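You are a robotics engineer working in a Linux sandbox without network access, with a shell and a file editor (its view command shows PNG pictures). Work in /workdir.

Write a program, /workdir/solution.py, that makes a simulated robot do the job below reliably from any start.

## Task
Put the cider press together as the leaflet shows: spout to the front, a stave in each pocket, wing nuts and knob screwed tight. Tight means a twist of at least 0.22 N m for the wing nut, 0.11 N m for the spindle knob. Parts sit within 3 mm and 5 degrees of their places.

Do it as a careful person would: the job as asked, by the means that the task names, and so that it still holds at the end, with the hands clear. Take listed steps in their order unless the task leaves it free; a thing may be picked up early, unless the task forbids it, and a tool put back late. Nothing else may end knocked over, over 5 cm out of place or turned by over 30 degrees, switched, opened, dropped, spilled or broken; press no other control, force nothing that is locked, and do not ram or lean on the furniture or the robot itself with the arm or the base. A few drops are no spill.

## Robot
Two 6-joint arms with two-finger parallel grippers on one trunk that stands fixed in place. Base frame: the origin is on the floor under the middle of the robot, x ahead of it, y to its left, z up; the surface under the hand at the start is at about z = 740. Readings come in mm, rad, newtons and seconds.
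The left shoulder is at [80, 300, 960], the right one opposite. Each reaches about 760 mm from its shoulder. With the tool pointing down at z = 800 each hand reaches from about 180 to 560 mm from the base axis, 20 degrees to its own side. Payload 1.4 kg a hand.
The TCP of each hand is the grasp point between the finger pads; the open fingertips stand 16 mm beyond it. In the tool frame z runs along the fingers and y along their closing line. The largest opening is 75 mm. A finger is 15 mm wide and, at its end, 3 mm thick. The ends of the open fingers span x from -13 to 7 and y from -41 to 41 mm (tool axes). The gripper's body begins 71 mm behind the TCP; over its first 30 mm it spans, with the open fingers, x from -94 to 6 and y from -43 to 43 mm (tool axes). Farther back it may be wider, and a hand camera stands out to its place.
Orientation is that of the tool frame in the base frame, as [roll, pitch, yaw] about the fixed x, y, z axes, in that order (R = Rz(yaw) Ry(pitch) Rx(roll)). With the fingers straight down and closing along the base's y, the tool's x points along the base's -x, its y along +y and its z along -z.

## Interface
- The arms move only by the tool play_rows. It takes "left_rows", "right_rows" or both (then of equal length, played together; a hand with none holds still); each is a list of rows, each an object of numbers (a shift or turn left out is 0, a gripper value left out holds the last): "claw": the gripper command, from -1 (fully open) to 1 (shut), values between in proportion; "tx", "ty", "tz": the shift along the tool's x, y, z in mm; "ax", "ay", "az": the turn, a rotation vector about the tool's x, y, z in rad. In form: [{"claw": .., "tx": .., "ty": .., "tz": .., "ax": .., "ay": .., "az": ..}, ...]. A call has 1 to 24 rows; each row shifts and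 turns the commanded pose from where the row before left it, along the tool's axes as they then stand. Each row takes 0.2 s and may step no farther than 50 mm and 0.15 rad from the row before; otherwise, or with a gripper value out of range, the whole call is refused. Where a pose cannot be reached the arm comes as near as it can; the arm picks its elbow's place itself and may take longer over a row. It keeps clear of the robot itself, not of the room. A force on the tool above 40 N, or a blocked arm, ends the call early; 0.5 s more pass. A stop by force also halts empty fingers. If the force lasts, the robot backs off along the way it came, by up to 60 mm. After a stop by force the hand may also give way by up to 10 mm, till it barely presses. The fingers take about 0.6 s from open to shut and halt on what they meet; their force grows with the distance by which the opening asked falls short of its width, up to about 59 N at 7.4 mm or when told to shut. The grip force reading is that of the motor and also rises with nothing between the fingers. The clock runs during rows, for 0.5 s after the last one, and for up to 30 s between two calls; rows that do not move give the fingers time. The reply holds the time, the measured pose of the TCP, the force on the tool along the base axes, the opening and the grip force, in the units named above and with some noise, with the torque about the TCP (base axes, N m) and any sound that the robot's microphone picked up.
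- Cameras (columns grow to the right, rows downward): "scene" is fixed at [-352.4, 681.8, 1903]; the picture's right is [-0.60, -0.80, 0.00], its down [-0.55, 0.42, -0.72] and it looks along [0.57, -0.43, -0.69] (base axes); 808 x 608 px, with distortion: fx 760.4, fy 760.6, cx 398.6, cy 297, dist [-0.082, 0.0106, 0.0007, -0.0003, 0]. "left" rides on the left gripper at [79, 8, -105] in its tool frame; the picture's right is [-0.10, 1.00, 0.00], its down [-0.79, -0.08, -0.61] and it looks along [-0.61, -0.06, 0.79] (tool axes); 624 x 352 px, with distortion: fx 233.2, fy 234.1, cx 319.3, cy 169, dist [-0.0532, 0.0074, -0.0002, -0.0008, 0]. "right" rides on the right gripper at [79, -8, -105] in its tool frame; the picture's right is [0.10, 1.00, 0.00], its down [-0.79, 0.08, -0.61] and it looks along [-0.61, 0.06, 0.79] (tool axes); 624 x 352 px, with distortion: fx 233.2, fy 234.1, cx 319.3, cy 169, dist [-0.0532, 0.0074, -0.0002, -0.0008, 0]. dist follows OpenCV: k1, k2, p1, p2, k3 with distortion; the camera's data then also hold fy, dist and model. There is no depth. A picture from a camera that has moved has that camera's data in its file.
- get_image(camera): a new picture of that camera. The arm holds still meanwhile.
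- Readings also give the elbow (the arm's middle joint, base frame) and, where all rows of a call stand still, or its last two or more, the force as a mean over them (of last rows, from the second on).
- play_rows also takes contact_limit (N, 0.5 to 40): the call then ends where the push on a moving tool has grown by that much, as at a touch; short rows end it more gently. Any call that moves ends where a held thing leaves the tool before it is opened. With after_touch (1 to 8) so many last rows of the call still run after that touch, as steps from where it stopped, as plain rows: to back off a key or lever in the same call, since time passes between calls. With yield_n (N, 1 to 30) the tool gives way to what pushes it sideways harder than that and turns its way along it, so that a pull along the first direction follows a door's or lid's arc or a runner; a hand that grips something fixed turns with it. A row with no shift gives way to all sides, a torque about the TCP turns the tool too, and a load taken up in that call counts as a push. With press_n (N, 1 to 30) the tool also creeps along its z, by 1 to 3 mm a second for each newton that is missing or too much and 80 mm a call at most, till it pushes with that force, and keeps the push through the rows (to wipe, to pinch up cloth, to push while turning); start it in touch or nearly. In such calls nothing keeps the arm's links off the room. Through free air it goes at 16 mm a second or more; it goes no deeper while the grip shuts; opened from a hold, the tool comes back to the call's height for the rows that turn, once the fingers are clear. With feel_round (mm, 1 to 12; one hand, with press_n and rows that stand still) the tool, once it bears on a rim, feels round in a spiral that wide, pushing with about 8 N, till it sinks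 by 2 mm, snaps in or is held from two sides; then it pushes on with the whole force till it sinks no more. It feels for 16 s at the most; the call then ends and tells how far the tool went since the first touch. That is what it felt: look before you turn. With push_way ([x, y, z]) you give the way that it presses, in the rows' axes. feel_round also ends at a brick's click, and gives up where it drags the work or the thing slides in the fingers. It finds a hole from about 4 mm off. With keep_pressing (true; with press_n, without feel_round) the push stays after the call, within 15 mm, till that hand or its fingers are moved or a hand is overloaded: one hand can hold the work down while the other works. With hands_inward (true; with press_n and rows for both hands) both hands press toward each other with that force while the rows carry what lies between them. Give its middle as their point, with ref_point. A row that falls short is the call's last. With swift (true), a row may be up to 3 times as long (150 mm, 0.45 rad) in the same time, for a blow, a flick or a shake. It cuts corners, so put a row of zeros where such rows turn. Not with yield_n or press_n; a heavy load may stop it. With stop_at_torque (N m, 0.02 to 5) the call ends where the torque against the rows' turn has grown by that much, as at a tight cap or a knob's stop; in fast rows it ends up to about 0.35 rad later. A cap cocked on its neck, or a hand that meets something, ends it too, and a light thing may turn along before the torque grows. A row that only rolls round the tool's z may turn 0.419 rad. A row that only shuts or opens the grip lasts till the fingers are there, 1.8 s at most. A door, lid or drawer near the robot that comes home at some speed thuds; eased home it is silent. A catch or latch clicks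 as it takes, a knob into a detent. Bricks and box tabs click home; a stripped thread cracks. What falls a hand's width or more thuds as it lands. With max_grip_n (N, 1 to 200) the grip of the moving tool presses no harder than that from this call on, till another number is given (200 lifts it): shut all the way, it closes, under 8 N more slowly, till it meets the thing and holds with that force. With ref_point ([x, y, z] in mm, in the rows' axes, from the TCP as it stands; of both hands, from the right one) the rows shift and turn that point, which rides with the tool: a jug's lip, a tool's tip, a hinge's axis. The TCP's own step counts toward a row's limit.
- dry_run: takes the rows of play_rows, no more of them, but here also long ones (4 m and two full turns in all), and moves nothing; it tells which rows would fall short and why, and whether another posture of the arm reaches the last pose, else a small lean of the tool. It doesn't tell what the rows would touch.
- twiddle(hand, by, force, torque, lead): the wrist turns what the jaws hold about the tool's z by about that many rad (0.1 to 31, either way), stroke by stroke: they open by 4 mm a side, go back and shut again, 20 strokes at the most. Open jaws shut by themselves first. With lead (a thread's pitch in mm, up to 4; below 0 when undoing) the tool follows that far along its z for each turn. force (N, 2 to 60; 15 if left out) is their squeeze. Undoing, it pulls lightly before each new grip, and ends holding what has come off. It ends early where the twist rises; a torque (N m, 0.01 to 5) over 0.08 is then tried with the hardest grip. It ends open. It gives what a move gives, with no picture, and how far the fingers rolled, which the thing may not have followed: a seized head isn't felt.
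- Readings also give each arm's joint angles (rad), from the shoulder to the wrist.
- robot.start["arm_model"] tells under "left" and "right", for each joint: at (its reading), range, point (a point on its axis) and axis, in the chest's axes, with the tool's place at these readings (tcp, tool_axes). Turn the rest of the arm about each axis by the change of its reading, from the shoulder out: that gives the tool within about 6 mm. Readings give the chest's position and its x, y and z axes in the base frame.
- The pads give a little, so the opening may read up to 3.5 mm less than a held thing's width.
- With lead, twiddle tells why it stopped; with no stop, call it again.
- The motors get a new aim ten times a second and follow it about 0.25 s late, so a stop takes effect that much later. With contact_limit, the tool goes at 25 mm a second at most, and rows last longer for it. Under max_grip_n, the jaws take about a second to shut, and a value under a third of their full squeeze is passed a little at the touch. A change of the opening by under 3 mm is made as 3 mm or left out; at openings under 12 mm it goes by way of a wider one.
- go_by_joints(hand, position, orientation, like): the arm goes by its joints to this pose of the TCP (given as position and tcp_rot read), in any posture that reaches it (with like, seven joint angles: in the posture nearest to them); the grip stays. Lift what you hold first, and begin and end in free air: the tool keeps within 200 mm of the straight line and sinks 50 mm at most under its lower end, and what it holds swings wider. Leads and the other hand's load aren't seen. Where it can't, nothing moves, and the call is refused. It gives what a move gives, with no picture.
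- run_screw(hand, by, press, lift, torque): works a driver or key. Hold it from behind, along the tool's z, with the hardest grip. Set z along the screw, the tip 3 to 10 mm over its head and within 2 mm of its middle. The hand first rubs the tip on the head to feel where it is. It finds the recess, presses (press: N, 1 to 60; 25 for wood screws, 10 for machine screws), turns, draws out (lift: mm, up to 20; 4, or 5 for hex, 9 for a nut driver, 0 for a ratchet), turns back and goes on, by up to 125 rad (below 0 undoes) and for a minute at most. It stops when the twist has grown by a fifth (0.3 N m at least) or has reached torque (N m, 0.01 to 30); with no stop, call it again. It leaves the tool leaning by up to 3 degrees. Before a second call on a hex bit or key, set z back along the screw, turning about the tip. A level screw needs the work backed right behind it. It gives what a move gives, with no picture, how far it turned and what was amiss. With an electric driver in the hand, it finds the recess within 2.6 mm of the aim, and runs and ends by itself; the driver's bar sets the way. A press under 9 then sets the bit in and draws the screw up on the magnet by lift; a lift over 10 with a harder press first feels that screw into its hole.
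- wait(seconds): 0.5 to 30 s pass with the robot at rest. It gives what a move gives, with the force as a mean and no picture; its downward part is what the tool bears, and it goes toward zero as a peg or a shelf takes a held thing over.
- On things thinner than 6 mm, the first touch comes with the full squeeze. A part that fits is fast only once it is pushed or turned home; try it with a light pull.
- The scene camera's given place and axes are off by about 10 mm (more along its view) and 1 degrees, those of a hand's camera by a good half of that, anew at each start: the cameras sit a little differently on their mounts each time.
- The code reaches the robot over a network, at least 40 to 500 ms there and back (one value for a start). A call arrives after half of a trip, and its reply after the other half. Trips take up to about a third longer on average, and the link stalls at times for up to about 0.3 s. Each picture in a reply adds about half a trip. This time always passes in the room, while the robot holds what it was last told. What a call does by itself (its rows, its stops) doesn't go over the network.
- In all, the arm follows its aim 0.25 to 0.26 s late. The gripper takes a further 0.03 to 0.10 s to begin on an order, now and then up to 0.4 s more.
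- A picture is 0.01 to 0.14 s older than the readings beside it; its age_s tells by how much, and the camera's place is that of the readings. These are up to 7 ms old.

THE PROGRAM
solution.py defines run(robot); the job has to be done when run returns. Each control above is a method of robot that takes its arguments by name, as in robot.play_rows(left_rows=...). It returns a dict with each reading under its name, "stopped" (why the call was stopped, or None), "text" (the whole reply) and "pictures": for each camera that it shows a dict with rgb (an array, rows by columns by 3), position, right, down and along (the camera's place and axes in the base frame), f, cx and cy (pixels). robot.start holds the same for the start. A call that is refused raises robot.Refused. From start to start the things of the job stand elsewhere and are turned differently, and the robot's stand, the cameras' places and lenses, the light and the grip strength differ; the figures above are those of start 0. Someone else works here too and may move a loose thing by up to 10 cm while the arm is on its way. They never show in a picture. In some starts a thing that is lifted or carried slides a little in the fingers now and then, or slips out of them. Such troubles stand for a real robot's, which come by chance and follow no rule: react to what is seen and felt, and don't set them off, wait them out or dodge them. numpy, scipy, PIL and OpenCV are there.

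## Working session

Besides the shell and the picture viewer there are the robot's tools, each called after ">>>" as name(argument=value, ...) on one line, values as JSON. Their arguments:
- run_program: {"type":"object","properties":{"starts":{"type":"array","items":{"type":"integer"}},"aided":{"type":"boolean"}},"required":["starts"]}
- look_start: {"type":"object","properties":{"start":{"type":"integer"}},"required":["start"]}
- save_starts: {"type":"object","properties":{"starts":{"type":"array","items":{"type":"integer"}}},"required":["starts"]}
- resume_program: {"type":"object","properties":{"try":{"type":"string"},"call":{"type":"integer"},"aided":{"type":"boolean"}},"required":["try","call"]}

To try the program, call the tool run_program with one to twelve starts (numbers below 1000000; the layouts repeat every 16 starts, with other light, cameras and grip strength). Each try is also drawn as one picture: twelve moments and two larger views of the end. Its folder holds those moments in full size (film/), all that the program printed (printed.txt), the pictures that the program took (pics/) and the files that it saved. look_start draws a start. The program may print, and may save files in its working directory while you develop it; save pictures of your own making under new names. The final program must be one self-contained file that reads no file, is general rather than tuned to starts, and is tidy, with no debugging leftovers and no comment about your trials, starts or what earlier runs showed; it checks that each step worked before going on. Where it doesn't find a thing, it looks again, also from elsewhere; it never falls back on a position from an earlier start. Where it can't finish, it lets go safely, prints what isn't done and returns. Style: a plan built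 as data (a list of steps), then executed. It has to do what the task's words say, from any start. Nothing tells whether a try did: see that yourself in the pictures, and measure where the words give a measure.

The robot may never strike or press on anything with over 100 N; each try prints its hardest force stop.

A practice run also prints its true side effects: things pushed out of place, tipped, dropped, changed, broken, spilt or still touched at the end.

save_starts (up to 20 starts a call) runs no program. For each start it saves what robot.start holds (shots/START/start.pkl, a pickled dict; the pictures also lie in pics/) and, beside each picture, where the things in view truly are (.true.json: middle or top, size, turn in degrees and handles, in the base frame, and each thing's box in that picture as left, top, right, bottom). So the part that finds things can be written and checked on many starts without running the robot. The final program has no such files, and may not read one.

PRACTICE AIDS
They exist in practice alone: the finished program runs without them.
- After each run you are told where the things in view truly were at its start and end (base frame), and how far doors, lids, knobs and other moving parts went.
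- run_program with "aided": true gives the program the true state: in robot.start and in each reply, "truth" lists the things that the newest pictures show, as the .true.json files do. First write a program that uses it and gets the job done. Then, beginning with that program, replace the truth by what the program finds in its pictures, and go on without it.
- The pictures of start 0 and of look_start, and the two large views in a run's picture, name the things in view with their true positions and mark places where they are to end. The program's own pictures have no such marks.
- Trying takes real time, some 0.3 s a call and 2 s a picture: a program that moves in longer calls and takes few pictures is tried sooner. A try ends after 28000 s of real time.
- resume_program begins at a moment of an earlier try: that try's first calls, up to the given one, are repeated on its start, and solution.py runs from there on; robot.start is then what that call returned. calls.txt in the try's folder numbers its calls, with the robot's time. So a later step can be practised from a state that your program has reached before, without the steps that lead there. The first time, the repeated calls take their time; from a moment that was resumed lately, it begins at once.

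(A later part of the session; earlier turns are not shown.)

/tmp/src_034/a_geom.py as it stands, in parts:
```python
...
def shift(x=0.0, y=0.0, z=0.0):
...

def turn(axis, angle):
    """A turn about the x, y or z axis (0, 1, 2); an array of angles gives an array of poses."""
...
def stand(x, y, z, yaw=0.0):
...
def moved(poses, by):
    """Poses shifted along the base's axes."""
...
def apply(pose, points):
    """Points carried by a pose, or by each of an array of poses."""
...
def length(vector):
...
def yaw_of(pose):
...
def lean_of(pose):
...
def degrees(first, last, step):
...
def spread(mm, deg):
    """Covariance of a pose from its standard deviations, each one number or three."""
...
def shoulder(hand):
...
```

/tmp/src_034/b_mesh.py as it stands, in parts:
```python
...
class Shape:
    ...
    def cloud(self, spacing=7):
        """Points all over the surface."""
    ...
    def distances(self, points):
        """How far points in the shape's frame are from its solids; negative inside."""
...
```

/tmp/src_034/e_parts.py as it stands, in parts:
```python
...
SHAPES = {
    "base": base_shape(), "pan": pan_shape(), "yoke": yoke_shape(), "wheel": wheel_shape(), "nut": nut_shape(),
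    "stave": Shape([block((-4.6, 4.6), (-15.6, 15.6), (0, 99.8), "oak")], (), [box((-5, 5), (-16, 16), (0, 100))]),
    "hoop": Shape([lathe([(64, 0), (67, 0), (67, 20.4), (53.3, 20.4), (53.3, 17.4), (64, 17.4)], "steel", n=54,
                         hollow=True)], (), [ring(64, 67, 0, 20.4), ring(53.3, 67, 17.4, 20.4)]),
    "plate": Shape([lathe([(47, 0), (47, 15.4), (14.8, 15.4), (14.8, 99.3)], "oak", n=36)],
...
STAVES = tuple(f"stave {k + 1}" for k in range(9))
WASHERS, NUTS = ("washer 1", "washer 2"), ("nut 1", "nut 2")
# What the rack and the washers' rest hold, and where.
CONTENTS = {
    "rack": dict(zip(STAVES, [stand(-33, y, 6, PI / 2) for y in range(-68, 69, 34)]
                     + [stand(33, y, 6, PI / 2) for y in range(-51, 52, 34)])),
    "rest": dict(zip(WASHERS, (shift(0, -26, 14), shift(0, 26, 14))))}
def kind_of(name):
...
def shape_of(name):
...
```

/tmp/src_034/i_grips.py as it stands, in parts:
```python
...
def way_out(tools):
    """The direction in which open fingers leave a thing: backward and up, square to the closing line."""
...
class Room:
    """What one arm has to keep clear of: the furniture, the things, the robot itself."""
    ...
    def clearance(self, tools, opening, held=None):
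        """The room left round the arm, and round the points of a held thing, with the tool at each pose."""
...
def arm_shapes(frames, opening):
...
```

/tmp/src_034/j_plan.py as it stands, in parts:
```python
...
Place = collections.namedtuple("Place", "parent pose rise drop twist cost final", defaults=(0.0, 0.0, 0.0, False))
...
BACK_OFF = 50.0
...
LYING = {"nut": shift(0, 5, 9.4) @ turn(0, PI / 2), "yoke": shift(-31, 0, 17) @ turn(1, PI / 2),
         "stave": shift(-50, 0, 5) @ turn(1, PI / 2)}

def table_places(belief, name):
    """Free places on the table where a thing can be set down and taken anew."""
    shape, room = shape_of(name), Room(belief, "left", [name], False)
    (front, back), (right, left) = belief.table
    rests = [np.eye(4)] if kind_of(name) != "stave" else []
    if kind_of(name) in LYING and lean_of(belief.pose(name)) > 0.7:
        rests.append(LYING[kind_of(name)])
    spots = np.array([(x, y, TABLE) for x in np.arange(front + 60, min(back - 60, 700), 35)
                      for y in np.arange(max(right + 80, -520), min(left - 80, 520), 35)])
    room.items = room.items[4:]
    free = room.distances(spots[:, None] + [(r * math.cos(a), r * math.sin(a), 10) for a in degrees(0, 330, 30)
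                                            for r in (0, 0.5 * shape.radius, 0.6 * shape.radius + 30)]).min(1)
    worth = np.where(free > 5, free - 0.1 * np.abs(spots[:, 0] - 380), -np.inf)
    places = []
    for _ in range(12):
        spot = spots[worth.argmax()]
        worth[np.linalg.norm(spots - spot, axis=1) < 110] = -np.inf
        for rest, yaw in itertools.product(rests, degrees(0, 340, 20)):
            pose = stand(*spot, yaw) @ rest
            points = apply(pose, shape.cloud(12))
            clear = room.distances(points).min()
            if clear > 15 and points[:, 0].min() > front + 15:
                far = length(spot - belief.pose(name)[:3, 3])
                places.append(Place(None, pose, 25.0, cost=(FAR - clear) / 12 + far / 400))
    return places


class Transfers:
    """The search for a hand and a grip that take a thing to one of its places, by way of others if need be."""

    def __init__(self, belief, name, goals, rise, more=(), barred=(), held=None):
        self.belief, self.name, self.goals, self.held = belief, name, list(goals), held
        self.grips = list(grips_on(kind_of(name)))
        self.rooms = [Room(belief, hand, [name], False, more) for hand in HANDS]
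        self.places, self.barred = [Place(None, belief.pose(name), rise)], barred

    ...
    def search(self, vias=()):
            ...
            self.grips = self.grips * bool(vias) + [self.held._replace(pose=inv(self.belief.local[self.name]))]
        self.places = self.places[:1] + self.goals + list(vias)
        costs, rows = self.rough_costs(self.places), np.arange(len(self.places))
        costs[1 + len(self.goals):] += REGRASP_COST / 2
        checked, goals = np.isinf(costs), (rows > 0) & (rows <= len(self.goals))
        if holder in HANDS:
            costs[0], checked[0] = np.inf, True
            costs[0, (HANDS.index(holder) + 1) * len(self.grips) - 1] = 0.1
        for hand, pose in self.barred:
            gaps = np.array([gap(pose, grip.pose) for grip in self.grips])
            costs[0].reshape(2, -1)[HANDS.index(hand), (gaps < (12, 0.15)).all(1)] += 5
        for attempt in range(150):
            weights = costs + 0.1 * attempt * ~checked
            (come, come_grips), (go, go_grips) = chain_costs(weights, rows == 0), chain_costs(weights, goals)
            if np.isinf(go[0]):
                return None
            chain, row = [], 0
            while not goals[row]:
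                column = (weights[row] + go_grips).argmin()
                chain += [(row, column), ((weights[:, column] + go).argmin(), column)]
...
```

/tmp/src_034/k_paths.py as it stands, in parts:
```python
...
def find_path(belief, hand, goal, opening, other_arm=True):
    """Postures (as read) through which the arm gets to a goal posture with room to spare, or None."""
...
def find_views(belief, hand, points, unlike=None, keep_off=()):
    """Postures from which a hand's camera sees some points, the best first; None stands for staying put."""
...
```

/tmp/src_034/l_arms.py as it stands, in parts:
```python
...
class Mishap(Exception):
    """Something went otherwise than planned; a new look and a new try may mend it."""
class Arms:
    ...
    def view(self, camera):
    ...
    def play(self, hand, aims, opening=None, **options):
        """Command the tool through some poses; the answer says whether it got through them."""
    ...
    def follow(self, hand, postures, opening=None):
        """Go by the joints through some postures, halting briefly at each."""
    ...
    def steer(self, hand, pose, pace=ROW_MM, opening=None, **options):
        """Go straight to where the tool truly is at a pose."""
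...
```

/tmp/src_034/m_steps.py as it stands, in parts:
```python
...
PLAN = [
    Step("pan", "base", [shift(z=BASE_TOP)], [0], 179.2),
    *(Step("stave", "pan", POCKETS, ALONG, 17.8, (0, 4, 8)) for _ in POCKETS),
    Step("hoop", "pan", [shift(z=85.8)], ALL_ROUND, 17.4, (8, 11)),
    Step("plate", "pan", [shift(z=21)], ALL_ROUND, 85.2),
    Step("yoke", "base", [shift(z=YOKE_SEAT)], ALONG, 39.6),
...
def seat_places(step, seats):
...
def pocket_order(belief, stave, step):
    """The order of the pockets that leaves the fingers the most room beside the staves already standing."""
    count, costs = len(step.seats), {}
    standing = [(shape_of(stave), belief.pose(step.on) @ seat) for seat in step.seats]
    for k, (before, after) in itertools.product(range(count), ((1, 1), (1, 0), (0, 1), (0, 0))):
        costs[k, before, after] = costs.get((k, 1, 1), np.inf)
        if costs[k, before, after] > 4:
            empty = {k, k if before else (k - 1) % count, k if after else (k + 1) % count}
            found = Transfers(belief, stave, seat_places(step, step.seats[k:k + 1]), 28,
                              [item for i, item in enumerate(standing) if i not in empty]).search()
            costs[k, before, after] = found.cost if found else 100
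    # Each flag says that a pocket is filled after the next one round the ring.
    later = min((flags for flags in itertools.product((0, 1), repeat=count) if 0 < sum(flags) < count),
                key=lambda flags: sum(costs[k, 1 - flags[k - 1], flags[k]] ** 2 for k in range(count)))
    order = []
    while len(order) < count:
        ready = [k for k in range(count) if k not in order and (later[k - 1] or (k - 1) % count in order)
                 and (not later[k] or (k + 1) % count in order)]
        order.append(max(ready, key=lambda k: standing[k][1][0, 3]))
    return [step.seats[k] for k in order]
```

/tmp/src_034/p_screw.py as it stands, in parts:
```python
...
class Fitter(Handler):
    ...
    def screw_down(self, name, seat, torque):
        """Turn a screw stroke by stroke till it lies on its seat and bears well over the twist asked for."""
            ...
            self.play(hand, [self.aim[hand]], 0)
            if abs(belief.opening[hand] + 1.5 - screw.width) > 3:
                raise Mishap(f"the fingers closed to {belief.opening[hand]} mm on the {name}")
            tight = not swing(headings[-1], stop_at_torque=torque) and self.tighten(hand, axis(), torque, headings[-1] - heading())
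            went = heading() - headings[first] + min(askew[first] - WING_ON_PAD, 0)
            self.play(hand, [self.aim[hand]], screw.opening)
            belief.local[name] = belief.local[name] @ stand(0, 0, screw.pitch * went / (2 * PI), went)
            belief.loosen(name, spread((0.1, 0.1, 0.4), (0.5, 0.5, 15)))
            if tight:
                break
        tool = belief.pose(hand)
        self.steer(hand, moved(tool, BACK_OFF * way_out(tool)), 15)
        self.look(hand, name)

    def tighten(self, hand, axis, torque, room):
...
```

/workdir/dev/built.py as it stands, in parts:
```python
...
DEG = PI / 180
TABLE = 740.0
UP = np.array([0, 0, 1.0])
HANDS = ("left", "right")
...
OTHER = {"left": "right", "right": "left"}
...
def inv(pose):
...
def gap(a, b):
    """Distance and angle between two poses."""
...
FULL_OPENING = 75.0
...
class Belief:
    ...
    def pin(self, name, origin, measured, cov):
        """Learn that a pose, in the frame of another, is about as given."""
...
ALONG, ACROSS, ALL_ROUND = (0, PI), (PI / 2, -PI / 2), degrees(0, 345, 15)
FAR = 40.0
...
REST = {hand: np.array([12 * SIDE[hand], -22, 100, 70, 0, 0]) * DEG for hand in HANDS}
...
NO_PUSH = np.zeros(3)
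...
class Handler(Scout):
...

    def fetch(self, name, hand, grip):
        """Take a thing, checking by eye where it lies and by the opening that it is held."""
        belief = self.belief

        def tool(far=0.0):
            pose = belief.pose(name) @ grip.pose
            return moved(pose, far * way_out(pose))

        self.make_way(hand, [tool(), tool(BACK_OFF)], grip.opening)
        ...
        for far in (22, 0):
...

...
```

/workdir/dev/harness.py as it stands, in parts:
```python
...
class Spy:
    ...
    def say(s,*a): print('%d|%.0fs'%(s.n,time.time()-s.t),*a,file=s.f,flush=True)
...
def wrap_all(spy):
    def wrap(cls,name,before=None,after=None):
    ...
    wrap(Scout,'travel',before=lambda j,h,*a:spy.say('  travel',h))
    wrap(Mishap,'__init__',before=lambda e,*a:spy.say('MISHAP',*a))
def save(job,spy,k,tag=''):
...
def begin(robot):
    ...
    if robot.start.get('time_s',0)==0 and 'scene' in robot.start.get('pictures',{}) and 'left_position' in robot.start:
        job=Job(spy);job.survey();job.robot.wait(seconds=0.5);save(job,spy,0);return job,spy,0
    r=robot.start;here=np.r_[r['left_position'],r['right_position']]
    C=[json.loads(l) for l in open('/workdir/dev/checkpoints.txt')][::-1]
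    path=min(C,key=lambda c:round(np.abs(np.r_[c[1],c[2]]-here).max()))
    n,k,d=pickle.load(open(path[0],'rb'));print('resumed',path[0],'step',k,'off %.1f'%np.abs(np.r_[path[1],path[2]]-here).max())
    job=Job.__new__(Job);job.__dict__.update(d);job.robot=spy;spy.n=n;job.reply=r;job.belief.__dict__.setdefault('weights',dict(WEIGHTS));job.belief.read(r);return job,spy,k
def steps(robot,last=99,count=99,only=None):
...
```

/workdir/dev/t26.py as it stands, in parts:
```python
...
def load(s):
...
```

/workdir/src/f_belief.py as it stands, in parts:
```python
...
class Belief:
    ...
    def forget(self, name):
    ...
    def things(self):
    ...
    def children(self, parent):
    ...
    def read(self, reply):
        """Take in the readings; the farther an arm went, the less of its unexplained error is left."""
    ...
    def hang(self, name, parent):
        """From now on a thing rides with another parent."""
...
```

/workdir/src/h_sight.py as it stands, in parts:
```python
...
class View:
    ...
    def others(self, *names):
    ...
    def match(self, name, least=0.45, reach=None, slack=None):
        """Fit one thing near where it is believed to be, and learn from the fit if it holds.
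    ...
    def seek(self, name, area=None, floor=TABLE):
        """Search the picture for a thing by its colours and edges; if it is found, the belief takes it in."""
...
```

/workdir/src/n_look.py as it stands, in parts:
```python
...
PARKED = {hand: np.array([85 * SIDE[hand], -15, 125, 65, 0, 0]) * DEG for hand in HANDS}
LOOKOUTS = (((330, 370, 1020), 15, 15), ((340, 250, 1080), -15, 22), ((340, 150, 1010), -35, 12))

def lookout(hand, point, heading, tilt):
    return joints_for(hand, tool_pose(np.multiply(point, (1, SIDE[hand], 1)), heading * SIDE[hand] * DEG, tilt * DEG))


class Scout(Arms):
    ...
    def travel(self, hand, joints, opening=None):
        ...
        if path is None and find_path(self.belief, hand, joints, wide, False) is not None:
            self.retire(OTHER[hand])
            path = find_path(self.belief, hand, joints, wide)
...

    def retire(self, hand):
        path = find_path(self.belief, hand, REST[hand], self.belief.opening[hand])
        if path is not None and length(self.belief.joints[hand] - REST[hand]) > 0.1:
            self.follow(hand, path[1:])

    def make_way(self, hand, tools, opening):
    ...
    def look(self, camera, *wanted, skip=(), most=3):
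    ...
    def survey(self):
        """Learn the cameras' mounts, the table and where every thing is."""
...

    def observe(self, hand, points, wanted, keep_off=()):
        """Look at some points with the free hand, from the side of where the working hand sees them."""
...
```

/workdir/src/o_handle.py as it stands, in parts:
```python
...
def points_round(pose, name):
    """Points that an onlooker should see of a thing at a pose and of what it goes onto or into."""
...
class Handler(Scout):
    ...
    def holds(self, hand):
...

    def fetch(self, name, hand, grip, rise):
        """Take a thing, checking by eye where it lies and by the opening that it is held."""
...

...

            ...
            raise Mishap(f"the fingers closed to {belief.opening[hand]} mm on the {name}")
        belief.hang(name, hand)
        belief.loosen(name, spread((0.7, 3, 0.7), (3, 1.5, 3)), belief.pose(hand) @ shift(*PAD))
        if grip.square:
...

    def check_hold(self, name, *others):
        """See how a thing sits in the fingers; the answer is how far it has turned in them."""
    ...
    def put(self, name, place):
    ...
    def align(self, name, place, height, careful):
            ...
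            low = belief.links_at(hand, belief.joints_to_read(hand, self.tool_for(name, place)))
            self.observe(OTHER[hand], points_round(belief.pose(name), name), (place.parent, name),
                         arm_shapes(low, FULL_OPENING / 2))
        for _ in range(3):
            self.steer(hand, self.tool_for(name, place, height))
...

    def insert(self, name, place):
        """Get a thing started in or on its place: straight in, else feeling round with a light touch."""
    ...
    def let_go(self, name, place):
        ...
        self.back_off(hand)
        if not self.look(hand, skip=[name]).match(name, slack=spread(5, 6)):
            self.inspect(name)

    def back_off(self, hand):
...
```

```bash
cd /workdir; python - <<'E'
def sub(p,a,b,n=1):
    s=open(p).read();assert s.count(a)>=1,(p,a);open(p,'w').write(s.replace(a,b) if n==0 else s.replace(a,b,n))
p='src/n_look.py';s=open(p).read();s=s[:s.index('    def observe(')]+'''    def free_hands(self, point):
        """The hands that hold nothing, the one nearer to a point first."""
        return sorted((hand for hand in HANDS if not self.belief.children(hand)),
                      key=lambda hand: length(shoulder(hand) - point))

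    def take_post(self, hand, points, unlike=None, keep_off=(), stay=True):
        """Bring a hand's camera to where it sees some points, from aside of a line of sight if one is given."""
        for joints in find_views(self.belief, hand, points, unlike, keep_off)[:5]:
            if joints is None:
                if stay:
                    return True
            elif (path := find_path(self.belief, hand, joints, FULL_OPENING)) is not None:
                return self.follow(hand, path[1:], FULL_OPENING)
        return False

    def inspect(self, name):
        """Look at a thing afresh; the answer says whether it is seen about where it is believed to be."""
        belief = self.belief
        points, middle = apply(belief.pose(name), shape_of(name).cloud()), belief.middle(name)
        points = points[::len(points) // 40 + 1]
        for hand in self.free_hands(middle):
            if self.take_post(hand, points, middle - belief.pose(hand + " camera")[:3, 3], stay=False):
                if self.look(hand, skip=[name]).match(name, slack=ASTRAY):
                    return True
        return False

    def search_views(self, near):
        """Ever more views of the table, beginning with those of a spot on it."""
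        for hand in self.free_hands(near):
            if self.take_post(hand, near + [(90 * math.cos(a), 90 * math.sin(a), 0) for a in degrees(0, 330, 30)]):
                yield self.look(hand)
        for hand in HANDS:
            self.go(hand, PARKED[hand])
        yield self.look("scene", most=8)
        for pose, hand in itertools.product(LOOKOUTS, self.free_hands(near)):
            if self.go(hand, lookout(hand, *pose)):
                yield self.look(hand, most=6)

    def find(self, name):
        """Search for a thing that is not where it was believed to be, or that was never seen."""
        belief = self.belief
        near = np.r_[belief.middle(name)[:2] if name in belief.local else belief.table.mean(1), TABLE]
        belief.forget(name)
        if not any(view.seek(name) for view in self.search_views(near)):
            raise Mishap(f"the {name} is nowhere to be seen")
'''
open(p,'w').write(s)
sub(p,'''    def retire(self, hand):
        path = find_path(self.belief, hand, REST[hand], self.belief.opening[hand])
        if path is not None and length(self.belief.joints[hand] - REST[hand]) > 0.1:
            self.follow(hand, path[1:])
''','''    def go(self, hand, joints):
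        """Go to a posture if there is a free path; the answer says whether the arm is there."""
        if length(self.belief.joints[hand] - joints) < 0.1:
            return True
        path = find_path(self.belief, hand, joints, self.belief.opening[hand])
        return path is not None and self.follow(hand, path[1:])
''')
sub(p,'self.retire(OTHER[hand])','self.go(OTHER[hand], REST[OTHER[hand]])',0)
sub(p,'''

def lookout(''','''# How far a thing may be off and still count as seen where it was believed to be.
ASTRAY = spread(5, 6)


def lookout(''')
p='src/o_handle.py'
sub(p,'''            self.observe(OTHER[hand], points_round(belief.pose(name), name), (place.parent, name),
                         arm_shapes(low, FULL_OPENING / 2))
''','''            sight = belief.pose(name)[:3, 3] - belief.pose(hand + " camera")[:3, 3]
            if self.take_post(OTHER[hand], points_round(belief.pose(name), name), sight, arm_shapes(low, FULL_OPENING / 2)):
                self.look(OTHER[hand], place.parent, name)
''')
sub(p,'''        if not self.look(hand, skip=[name]).match(name, slack=spread(5, 6)):
            self.inspect(name)
''','''        if not self.look(hand, skip=[name]).match(name, slack=ASTRAY) and not self.inspect(name):
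            raise Mishap(f"the {name} is not seen where it was let go")
''')
sub(p,'def fetch(self, name, hand, grip, rise):','def fetch(self, name, hand, grip):')
sub(p,'''        belief.hang(name, hand)
''','''        rise = lift_for(belief, name)
        belief.hang(name, hand)
''')
p='src/j_plan.py'
sub(p,'''def table_places(''','''def lift_for(belief, name):
    """How far a thing has to go straight up to be clear of all the others."""
    room, heights = Room(belief, "left", [name], False), np.arange(20, 230, 8)
    points = apply(belief.pose(name), shape_of(name).cloud()) + heights[:, None, None] * UP
    return float(heights[(room.distances(points).min(1) > 6).argmax()])


def table_places(''')
sub(p,'def __init__(self, belief, name, goals, rise, more=(), barred=(), held=None):','def __init__(self, belief, name, goals, more=(), failed=(), held=None):')
sub(p,'self.places, self.barred = [Place(None, belief.pose(name), rise)], barred','self.places, self.failed = [Place(None, belief.pose(name), lift_for(belief, name))], failed')
sub(p,'''        for hand, pose in self.barred:
            gaps = np.array([gap(pose, grip.pose) for grip in self.grips])
            costs[0].reshape(2, -1)[HANDS.index(hand), (gaps < (12, 0.15)).all(1)] += 5
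''','''        for hand, grip, place in self.failed:
            gaps = np.array([gap(grip.pose, other.pose) for other in self.grips])
            alike = np.flatnonzero((gaps < (15, 0.2)).all(1)) + HANDS.index(hand) * len(self.grips)
            for row, other in enumerate(self.places):
                if other is place or not (place or row):
                    costs[row, alike] += 6
''')
sub('src/m_steps.py','seat_places(step, step.seats[k:k + 1]), 28,','seat_places(step, step.seats[k:k + 1]),')
p='src/p_screw.py'
sub(p,'''            if tight:
                break
        tool = belief.pose(hand)
        self.steer(hand, moved(tool, BACK_OFF * way_out(tool)), 15)
        self.look(hand, name)
''','''            if tight:
                self.back_off(hand)
                self.look(hand, name)
                return
        raise Mishap(f"the {name} does not get tight")
''')
E
cat > src/q_job.py <<'E'
# ---------------------------------------------------------------- the job

ATTEMPTS = 10


def seat_under(belief, name, step, seats, above=2.5):
    """The seat on which a thing sits, no more than so far above it, with the yaw that it has there; or None."""
    pose, height = inv(belief.pose(step.on)) @ belief.pose(name), shape_of(name).middle[2]
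    for seat in seats:
        off = inv(seat) @ pose
        askew = min(abs(wrap(yaw_of(off) - yaw)) for yaw in step.yaws)
        if length(off[:2, 3]) < 4 and -4 < off[2, 3] < above and lean_of(off) < 5 * DEG + 1 / height and askew < 0.15:
            return seat
    return None


class Job(Fitter):
    """The steps of the plan, each tried again after a mishap."""

    def __init__(self, robot):
        super().__init__(robot)
        self.seated, self.free_seats, self.failed, self.at_work = [], {}, [], None

    def do(self, step):
        self.failed, self.at_work = [], None
        for attempt in range(ATTEMPTS):
            try:
                if self.at_work:
                    self.recover(self.at_work)
                return self.fit(step)
            except (Mishap, self.robot.Refused) as mishap:
                print(f"{step.name}: {mishap}")
        raise Mishap(f"the {step.name} is not in its place")

    def choose(self, step):
        """The thing for a step: the one at work, else the nearest of its kind."""
        belief = self.belief
        names = [name for name in PARTS if kind_of(name) == step.name and name not in self.seated]
        for name in (step.on, *names):
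            if name not in belief.local:
                self.find(next((holder for holder, held in CONTENTS.items() if name in held and holder not in belief.local), name))
        return self.at_work if self.at_work in names else min(names, key=lambda name: belief.pose(name)[0, 3])

    def fit(self, step):
        belief, name = self.belief, self.choose(step)
        self.clear_way(step, name)
        if step.name not in self.free_seats:
            self.free_seats[step.name] = pocket_order(belief, name, step) if step.name == "stave" else list(step.seats)
        free, above = self.free_seats[step.name], step.entry + 1 if step.torque else 2.5
        if belief.parent[name] in HANDS or seat_under(belief, name, step, free, above) is None:
            self.bring(name, seat_places(step, free[:1] if step.name == "stave" else free))
        if seat_under(belief, name, step, free, above) is None:
            self.inspect(name)
        if (seat := seat_under(belief, name, step, free, above)) is None:
            raise Mishap(f"the {name} does not sit right")
        belief.hang(name, step.on)
        if step.torque:
            self.screw_down(name, seat, step.torque)
            if seat_under(belief, name, step, [seat]) is None:
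                raise Mishap(f"the {name} is tight above its seat")
        belief.pin(name, step.on, seat @ turn(2, yaw_of(inv(seat) @ belief.local[name])), spread((0.8, 0.8, 0.4), (2, 2, 90)))
        free[:] = [other for other in free if other is not seat]
        self.seated.append(name)

    def clear_way(self, step, name):
        """Move aside any loose part that lies where this step's thing is to come down."""
        belief = self.belief
        way = np.concatenate([apply(belief.pose(step.on) @ seat @ shift(z=z), shape_of(name).cloud())
                              for seat in step.seats for z in range(0, 60, 10)])
        for other in belief.things():
            if other in PARTS and other not in (name, *self.seated) and belief.parent[other] is None:
                if shape_of(other).distances(apply(inv(belief.pose(other)), way)).min() < 15:
                    self.bring(other, spare_places(belief, other))

    def bring(self, name, goals):
        """Take a thing to one of some places, by way of the table if one grip will not do."""
        belief, self.at_work = self.belief, name
        for _ in range(10):
            held = self.grips.get(belief.parent[name])
            transfer = Transfers(belief, name, goals, failed=self.failed, held=held).search()
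            if transfer is None or transfer.cost > 14:
                search = Transfers(belief, name, goals, failed=self.failed, held=held).search
                transfer = search(spare_places(belief, name)) or transfer
            if transfer is None:
                raise Mishap(f"no grip takes the {name} to its place")
            self.failed.append((transfer.hand, transfer.grip, transfer.place if held else None))
            if held:
                self.put(name, transfer.place)
            else:
                self.fetch(name, transfer.hand, transfer.grip)
            self.failed.pop()
            if held and any(transfer.place is goal for goal in goals):
                return
        raise Mishap(f"the {name} does not get to its place")

    def recover(self, name):
        """After a mishap: get clear, and see where the thing at work is now."""
        belief, lost = self.belief, name not in self.belief.local
        for hand in HANDS:
            if belief.children(hand) and self.holds(hand):
                self.steer(hand, moved(belief.pose(hand), lift_for(belief, name) * UP), 8, push=NO_PUSH)
                self.check_hold(name)
                return
            if belief.children(hand):
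                belief.hang(name, None)
                lost = True
            if hand in self.grips:
                self.steer(hand, belief.pose(hand), opening=self.grips.pop(hand).opening, push=NO_PUSH)
            if Room(belief, hand).clearance(belief.pose(hand)[None], belief.opening[hand])[0] < 8:
                self.back_off(hand)
        if lost or not self.inspect(name):
            self.find(name)

    def withdraw(self):
        """Set down whatever is still held, and take both hands well away."""
        for hand in HANDS:
            for name in self.belief.children(hand):
                try:
                    self.bring(name, spare_places(self.belief, name))
                except (Mishap, self.robot.Refused):
                    self.steer(hand, moved(self.belief.pose(hand), -300 * UP), contact_limit=10)
                    self.play(hand, [self.aim[hand]], FULL_OPENING)
                    self.belief.forget(name)
                    self.back_off(hand)
        for hand in HANDS:
            if not self.go(hand, REST[hand]):
                self.back_off(hand)


def run(robot):
    job, left = Job(robot), list(PLAN)
    try:
        job.survey()
        while left:
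            job.do(left[0])
            left.pop(0)
    except (Mishap, robot.Refused) as mishap:
        print(f"Giving up: {mishap}.  Not done: {', '.join(step.name for step in left)}.")
    job.withdraw()
E
python - <<'E'
def sub(p,a,b,n=1):
    s=open(p).read();assert s.count(a)>=1,(p,a);open(p,'w').write(s.replace(a,b) if n==0 else s.replace(a,b,n))
sub('/workdir/src/e_parts.py','''# What the rack and''','''PARTS = ("pan", *STAVES, "hoop", "plate", "yoke", *WASHERS, *NUTS, "wheel", "knob")
# What the rack and''')
p='/workdir/src/j_plan.py'
sub(p,'''                if other is place or not (place or row):
                    costs[row, alike] += 6
''','''                if row == 0 if place is None else row and gap(place.pose, other.pose) < (9, 0.2) and other.parent == place.parent:
                    costs[row, alike] += 6
''')
s=open(p).read();a=s.index('def table_places(');b=s.index('class Transfers')
s=s[:a]+'''def spare_places(belief, name):
    """Free places where a thing can be set down and taken anew: on the table, and for the yoke its cradle."""
    shape, room, here = shape_of(name), Room(belief, "left", [name], False), belief.pose(name)
    (front, back), (right, left) = belief.table
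    rests = [np.eye(4)] if kind_of(name) != "stave" else []
    if kind_of(name) in LYING and (lean_of(here) > 0.7 or not rests):
        rests.append(LYING[kind_of(name)])
    spots = np.array([(x, y, TABLE) for x in np.arange(front + 20 + 0.8 * min(shape.radius, 60), min(back - 60, 700), 30)
                      for y in np.arange(max(right + 80, -520), min(left - 80, 520), 30)])
    room.items = room.items[4:]
    free = room.distances(spots[:, None] + [(r * math.cos(a), r * math.sin(a), 10) for a in degrees(0, 330, 30)
                                            for r in (0, 0.5 * shape.radius, 0.6 * shape.radius + 30)]).min(1)
    worth = np.where(free > 5, free - 0.1 * np.abs(spots[:, 0] - 380) + 15 * (spots[:, 0] == spots[0, 0]), -np.inf)
    places = []
    while len(places) < 220 * len(rests) and worth.max() > -np.inf:
        spot = spots[worth.argmax()]
        worth[np.linalg.norm(spots - spot, axis=1) < 100] = -np.inf
        for rest, yaw in itertools.product(rests, degrees(0, 340, 20)):
            pose = stand(*spot, yaw) @ rest
            points = apply(pose, shape.cloud(12))
            clear = room.distances(points).min()
            if clear > 15 and points[:, 0].min() > front + 8:
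                places.append(Place(None, pose, 25.0, cost=(FAR - clear) / 12 + length(spot - here[:3, 3]) / 400))
    if name == "yoke" and "cradle" in belief.local:
        places = [place._replace(cost=place.cost + 4) for place in places]
        places += [Place("cradle", stand(0, 0, 9.2, yaw), 30.0) for yaw in ALONG]
    return places


'''+s[b:];open(p,'w').write(s)
p='/workdir/dev/harness.py'
sub(p,"    wrap(Mishap,","    wrap(Scout,'inspect',before=lambda j,n:spy.say('INSPECT',n))\n    wrap(Scout,'find',before=lambda j,n:spy.say('FIND',n))\n    wrap(Mishap,")
sub(p,"job.reply=r;","job.reply=r;job.__dict__.setdefault('free_seats',d.get('seats'));")
sub(p,"""    return job,spy
""","""    return job,spy
def whole(robot):
    job,spy=steps(robot);job.withdraw()
""")
E
python dev/build.py; cat > dev/t18.py <<'E'
import sys;sys.path.insert(0,'dev')
from t26 import *
import time
cv2.setNumThreads(1)
def desc(B,n,t):
    T=B.pose(n)@t.grip.pose;P=B.pose(t.place.parent)@t.place.pose@t.grip.pose
    ti=lambda T:round(math.degrees(math.acos(min(1,-T[2,2]))))
    return f"{t.hand[0]}w{t.grip.width:.0f}t{ti(T)}"+(f"/{ti(P)}" if abs(ti(P)-ti(T))>2 else '')+f"c{t.cost:.0f}"+(f"d{t.place.drop}" if t.place.drop and 'stave' in n else '')+('' if t.place.final else '>' if t.place.parent is None else '>>')
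def do(B,n,goals):
    out=''
    for leg in range(5):
        t=Transfers(B,n,goals).search()
        if t is None or t.cost>14: t=Transfers(B,n,goals).search(spare_places(B,n)) or t
        if t is None: return out+'FAIL',None
        out+=desc(B,n,t);B.parent[n]=t.place.parent;B.local[n]=t.place.pose@shift(z=-t.place.drop)
        if any(t.place is g for g in goals):return out,t
    return out+'LOOP',None
def plan(s,show=None,stop=None):
    B=load(s);t0=time.time();out=f'{s}:';free={};done=[]
    pan=apply(B.pose('base')@shift(z=30),SHAPES['pan'].cloud())
    if SHAPES['yoke'].distances(apply(inv(B.pose('yoke')),pan)).min()<15:
        o,t=do(B,'yoke',spare_places(B,'yoke'));out+=' aside '+o
        if t is None:B.parent['yoke']='cradle';B.local['yoke']=shift(z=9.2)
    for k,st in enumerate(PLAN):
        seats=free.setdefault(st.name,list(st.seats))
        n=sorted([n for n in B.things() if kind_of(n)==st.name and n not in done],key=lambda n:B.pose(n)[0,3])[0]
        use=seats
        if st.name=='stave':
            if len(seats)==9:
                seats[:]=pocket_order(B,n,st)
            use=seats[:1]
        if k==stop:return B,n,seat_places(st,use)
        if show and st.name not in show:o,t='',None
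        else:o,t=do(B,n,seat_places(st,use));out+=f' {n[:2] if st.name!="stave" else ""} '+o
        done.append(n)
        if t is None:B.parent[n]=st.on;B.local[n]=use[0]
        seats.pop(int(np.argmin([length(p[:3,3]-B.local[n][:3,3]) for p in seats])))
    print(out,'%.0fs'%(time.time()-t0),flush=True)
if __name__=='__main__':
  for s in map(int,sys.argv[1:]):plan(s)
E
(python dev/t18.py 0 1 2 3 4 5 6 7 > /tmp/f1.txt 2>&1 &) ; timeout 570 python dev/t18.py 8 9 10 11 12 13 14 15 > /tmp/f2.txt 2>&1; cat /tmp/f1.txt /tmp/f2.txt
```

```text
0: pa rw3t25c4  lw32t25c2  lw10t25c8  lw32t5c5d4  lw10t15c7d8  lw32t15c3  lw10t55c10d8  lw10t40c1  lw10t9c3  lw10t20c2 ho lw14t10c5 pl lw30t25c1 yo lw27t61/65c4 wa lw25t20c7 wa rw25t25c6 nu lw19t20c5 nu rw19t20c6 wh rw7t30c7 kn rw26t40c4 66s
1: pa rw3t15c3  rw32t30c2  lw32t10c7d8  lw10t20c7d8  lw32t20c5  FAIL  FAIL  lw10t40c1  lw10t10c4  lw10t20c2 ho lw14t15c5 pl lw30t25c1 yo FAIL wa rw25t15c6 wa FAIL nu rw19t20c5 nu lw45t5/85c5 wh rw7t30c7 kn rw26t35c4 89s
2: aside rw27t50c10> pa rw3t25c5  lw32t30c2  lw32t20c4  lw10t50c7  lw10t60c7  rw10t75c6  lw32t15c2  lw10t35c4  lw10t15c1  lw10t35c3 ho lw14t40c6 pl lw30t55c1 yo rw27t40c2 wa lw25t25c6 wa rw25t25c6 nu lw45t30c2 nu lw45t8/85c5 wh rw12t0c24>lw7t30c7 kn rw26t45c4 52s
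3: pa rw3t20c3  lw32t25c2  lw10t40c1  lw32t5c6d4  lw10t20c7d8  lw10t40c1  lw10t10c3  lw10t15c1  lw10t35c4  lw10t60c7d8 ho lw14t10c5 pl lw30t30c1 yo rw10t60c6 wa rw25t35c8 wa lw25t25c6 nu lw45t2/95c8 nu lw45t8/85c6 wh rw33t30c8 kn rw26t40c4 52s
4: aside rw10t62/65c8>> pa rw3t25c3  rw32t40c2  rw32t55c3  FAIL  lw10t60c6  lw10t70c6  lw10t60c2  lw10t40c1  rw32t60c11d8  lw10t30c3 ho FAIL pl lw30t45c1 yo FAIL wa rw25t25c6 wa lw25t35c8 nu rw45t30c2 nu rw45t6/95c7 wh rw7t20c27>rw7t30c9 kn rw26t45c4 53s
5: aside FAIL pa FAIL  lw32t40c8  FAIL  FAIL  lw10t70c3  lw10t70c3  lw32t20c2  lw10t35c4  lw10t25c3  lw10t35c3 ho lw14t45c9 pl lw30t80c9 yo FAIL wa lw25t35c8 wa lw25t45c9 nu lw45t40c3 nu rw45t1/95c6 wh FAIL kn rw26t45c21>lw26t55c4 43s
6: aside FAIL pa rw3t45c4  lw32t25c2  lw10t35c2  lw32t5c4  lw10t20c7d8  lw10t40c1  lw10t40c1  lw10t60c8d8  lw10t10c1  lw10t20c2 ho lw14t0c4 pl lw30t25c1 yo FAIL wa lw25t15c6 wa rw25t30c7 nu lw45t20c3 nu rw45t35/60c5 wh rw12t0c26>lw7t30c7 kn lw26t35c4 71s
8: pa rw3t40c4  lw32t25c2  lw10t35c2  lw32t5c4  lw10t20c7d8  lw10t40c2  lw10t10c1  lw10t15c1  lw10t35c4  lw10t60c8d8 ho lw14t0c4 pl lw30t20c1 yo lw27t50c3 wa lw25t20c6 wa lw25t30c7 nu rw45t4/90c5 nu lw45t20c3 wh rw12t0c24>lw7t25c6 kn rw26t0c19>lw26t40c4 63s
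9: aside FAIL pa rw3t35c4  rw32t45c2  lw32t45c2  FAIL  lw10t70c4  lw10t75c2  lw32t20c2  lw10t35c4  lw10t25c2  lw10t35c3 ho lw14t40c6 pl lw30t40c1 yo rw27t65c10 wa rw25t30c7 wa lw25t30c7 nu rw45t35c3 nu FAIL wh FAIL kn rw26t45c5 49s
10: pa rw3t20c3  lw32t25c2  lw10t25c2  lw32t0c4  lw10t10c7d4  lw10t0c2  lw10t40c1  lw10t50c9d8  lw10t10c2  lw10t20c2 ho lw14t10c5 pl lw30t25c1 yo lw27t45c3 wa lw25t15c6 wa rw25t20c6 nu lw45t20c2 nu rw45t25c2 wh rw33t25c9 kn rw26t40c4 61s
11: aside rw34t43/50c6>> pa rw3t20c3  lw32t30c2  lw10t30c9  lw32t10c8d8  lw10t20c7d8  lw10t0c2  lw10t10c4  lw10t15c1  lw10t35c4  lw10t60c8d8 ho lw14t15c5 pl lw30t25c1 yo rw34t50c4 wa rw25t20c6 wa FAIL nu lw45t9/90c8 nu rw45t20c3 wh rw33t30c8 kn rw26t40c4 64s
12: pa rw3t35c3  rw32t60c2  lw32t30c2  lw10t45c5  lw10t60c6  lw10t70c4  lw10t40c1  lw10t10c3  lw10t15c1  lw10t35c3 ho lw14t30c6 pl lw30t25c1 yo FAIL wa lw25t20c6 wa rw25t25c7 nu lw45t25c2 nu lw45t26/70c5 wh rw7t15c23>lw7t30c6 kn rw26t45c5 57s
13: aside FAIL pa rw3t40c5  lw32t35c3  rw32t60c3  lw10t60c10d4  lw10t70c4  lw10t70c3  lw32t15c2  lw10t35c4  lw10t15c2  lw10t35c3 ho lw14t30c6 pl lw30t60c1 yo FAIL wa lw25t25c6 wa rw25t35c8 nu lw45t6/80c6 nu lw45t29/65c8 wh rw7t25c28>lw7t30c8 kn rw26t45c21>lw26t45c4 58s
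14: aside lw10t40c5>> pa lw3t20c3  lw32t15c2  lw10t25c1  FAIL  lw32t5c3  lw10t10c5d4  lw10t40c1  lw10t40c1  lw10t30c1  lw10t20c2 ho lw14t0c4 pl lw30t40c1 yo lw10t20c9 wa lw25t20c6 wa lw25t25c7 nu lw45t2/85c5 nu lw45t25c2 wh rw7t0c21>lw7t25c6 kn rw26t0c18>lw26t40c4 88s
15: pa rw3t25c4  lw32t30c2  lw32t20c5  lw10t45c6  rw10t70c4  rw10t70c5  lw32t15c2  lw10t35c4  lw10t15c1  lw10t35c3 ho lw14t15c5 pl lw30t30c1 yo rw26t40c27>rw26t5/90c4 wa lw25t20c6 wa rw25t20c6 nu rw45t1/90c5 nu lw45t25c3 wh rw7t30c9 kn rw26t45c4 53s
```

```bash
cd /workdir; cat dev/viz.py; cat /tmp/f1.txt | tail -1
```

```text
import sys;sys.path.insert(0,'/workdir/dev')
from zoom import zoom
from sheet import sheet
def overlay(pic,items,k=2,crop=None,flip=True,gamma=.8,r=6):
    x0,y0,x1,y1=crop or (0,0,*pic.size)
    im=zoom(pic.rgb,x0,y0,x1,y1,k,gamma,0,1.15)
    for px,col in items:
        for j,u in enumerate(px): cv2.circle(im,tuple(np.clip((((u-[x0,y0]+.5)*k-.5)*8).round(),-1e5,1e5).astype(int)),r,col if isinstance(col,tuple) else ((0,255,0) if col[j] else (255,0,255)),-1,cv2.LINE_AA,3)
    return np.ascontiguousarray(im[::-1,::-1]) if flip else im
def draw(shapes,pic,flip=True,k=1,crop=None,robot=False,r=5):
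    it=[]
    for n,(S,P) in shapes.items():
        thing=isinstance(n,str) and kind_of(n) in SHAPES
        if thing or robot:
            ct=Contour(pic,S,P,[v for m,v in shapes.items() if m!=n],3 if k<2.5 else 1.5);it.append((ct.pixels(P),(0,255,0) if thing else (255,128,0)))
    return overlay(pic,it,k,crop,flip,r=r)
def why(B,n,goals,rise=20,more=(),top=3):
    T=Transfers(B,n,goals,rise,more);T.places=T.places[:1]+T.goals;C=T.rough_costs(T.places);G=len(T.grips)
    print(n,'grips',G,'reach start',np.isfinite(C[0]).reshape(2,-1).sum(1),'goal',np.isfinite(C[1:]).any(0).reshape(2,-1).sum(1),'both',(np.isfinite(C[0])&np.isfinite(C[1:]).any(0)).reshape(2,-1).sum(1))
    for lab,rows in (('start',[0]),('goal',range(1,len(C)))):
        e=np.array([(r,c) for r in rows for c in np.flatnonzero(np.isfinite(C[r]))])
        if not len(e):continue
        e=e[np.random.default_rng(0).permutation(len(e))[:900]];cl=np.concatenate([T.clearances(*x.T) for x in np.array_split(e,10) if len(x)])
        tilts=sorted({round(math.degrees(math.acos(min(1,-(B.pose(T.places[r].parent)@T.places[r].pose@T.grips[c%G].pose)[2,2]))))*(1 if c<G else -1) for (r,c),x in zip(e,cl) if x>0})
        print(' ',lab,'ok',(cl>0).sum(),'of',len(cl),'tilts',tilts[:2],tilts[-2:])
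        for k in np.argsort(-cl)[:top if not tilts else 1]:
            r,c=e[k];g=T.grips[c%G];room=T.rooms[c//G];poses,shut,wide=T.stations(as_array([T.places[r]]),g.pose[None]);res=[]
            for nm,tools,o in (('shut',shut,g.width),('wide',wide,g.opening)):
                for j,tool in enumerate(tools):
                    pts,need=hand_points(o);pts=np.r_[pts,LIMBS[5].cloud(13)-WRIST_TO_TCP];need=np.r_[need,np.full(len(pts)-len(need),4)];W=apply(tool[0],pts);d=room.distances(W)-need;i=d.argmin();res.append((round(d[i],1),nm,j,pts[i].round().tolist(),(W[i]-B.pose('base')[:3,3]).round().tolist()))
            print('    %.1f'%cl[k],HANDS[c//G],'w',g.width,'toolz',shut[0][0][:3,2].round(2),'drop',T.places[r].drop,min(res))
7: aside lw34t36/40c2>> pa lw3t40c4  lw32t0c2  lw10t0c7  lw10t10c6d4  lw10t5c2  lw32t0c2  lw10t5c4  lw10t5c5  lw10t30c1  lw10t20c2 ho lw14t15c5 pl lw30t15c1 yo lw34t40c2 wa lw25t25c9 wa lw25t35c8 nu lw45t2c20>lw45t25/65c4 nu lw45t8/85c5 wh rw12t0c21>lw7t20c5 kn rw26t45c7 71s
```

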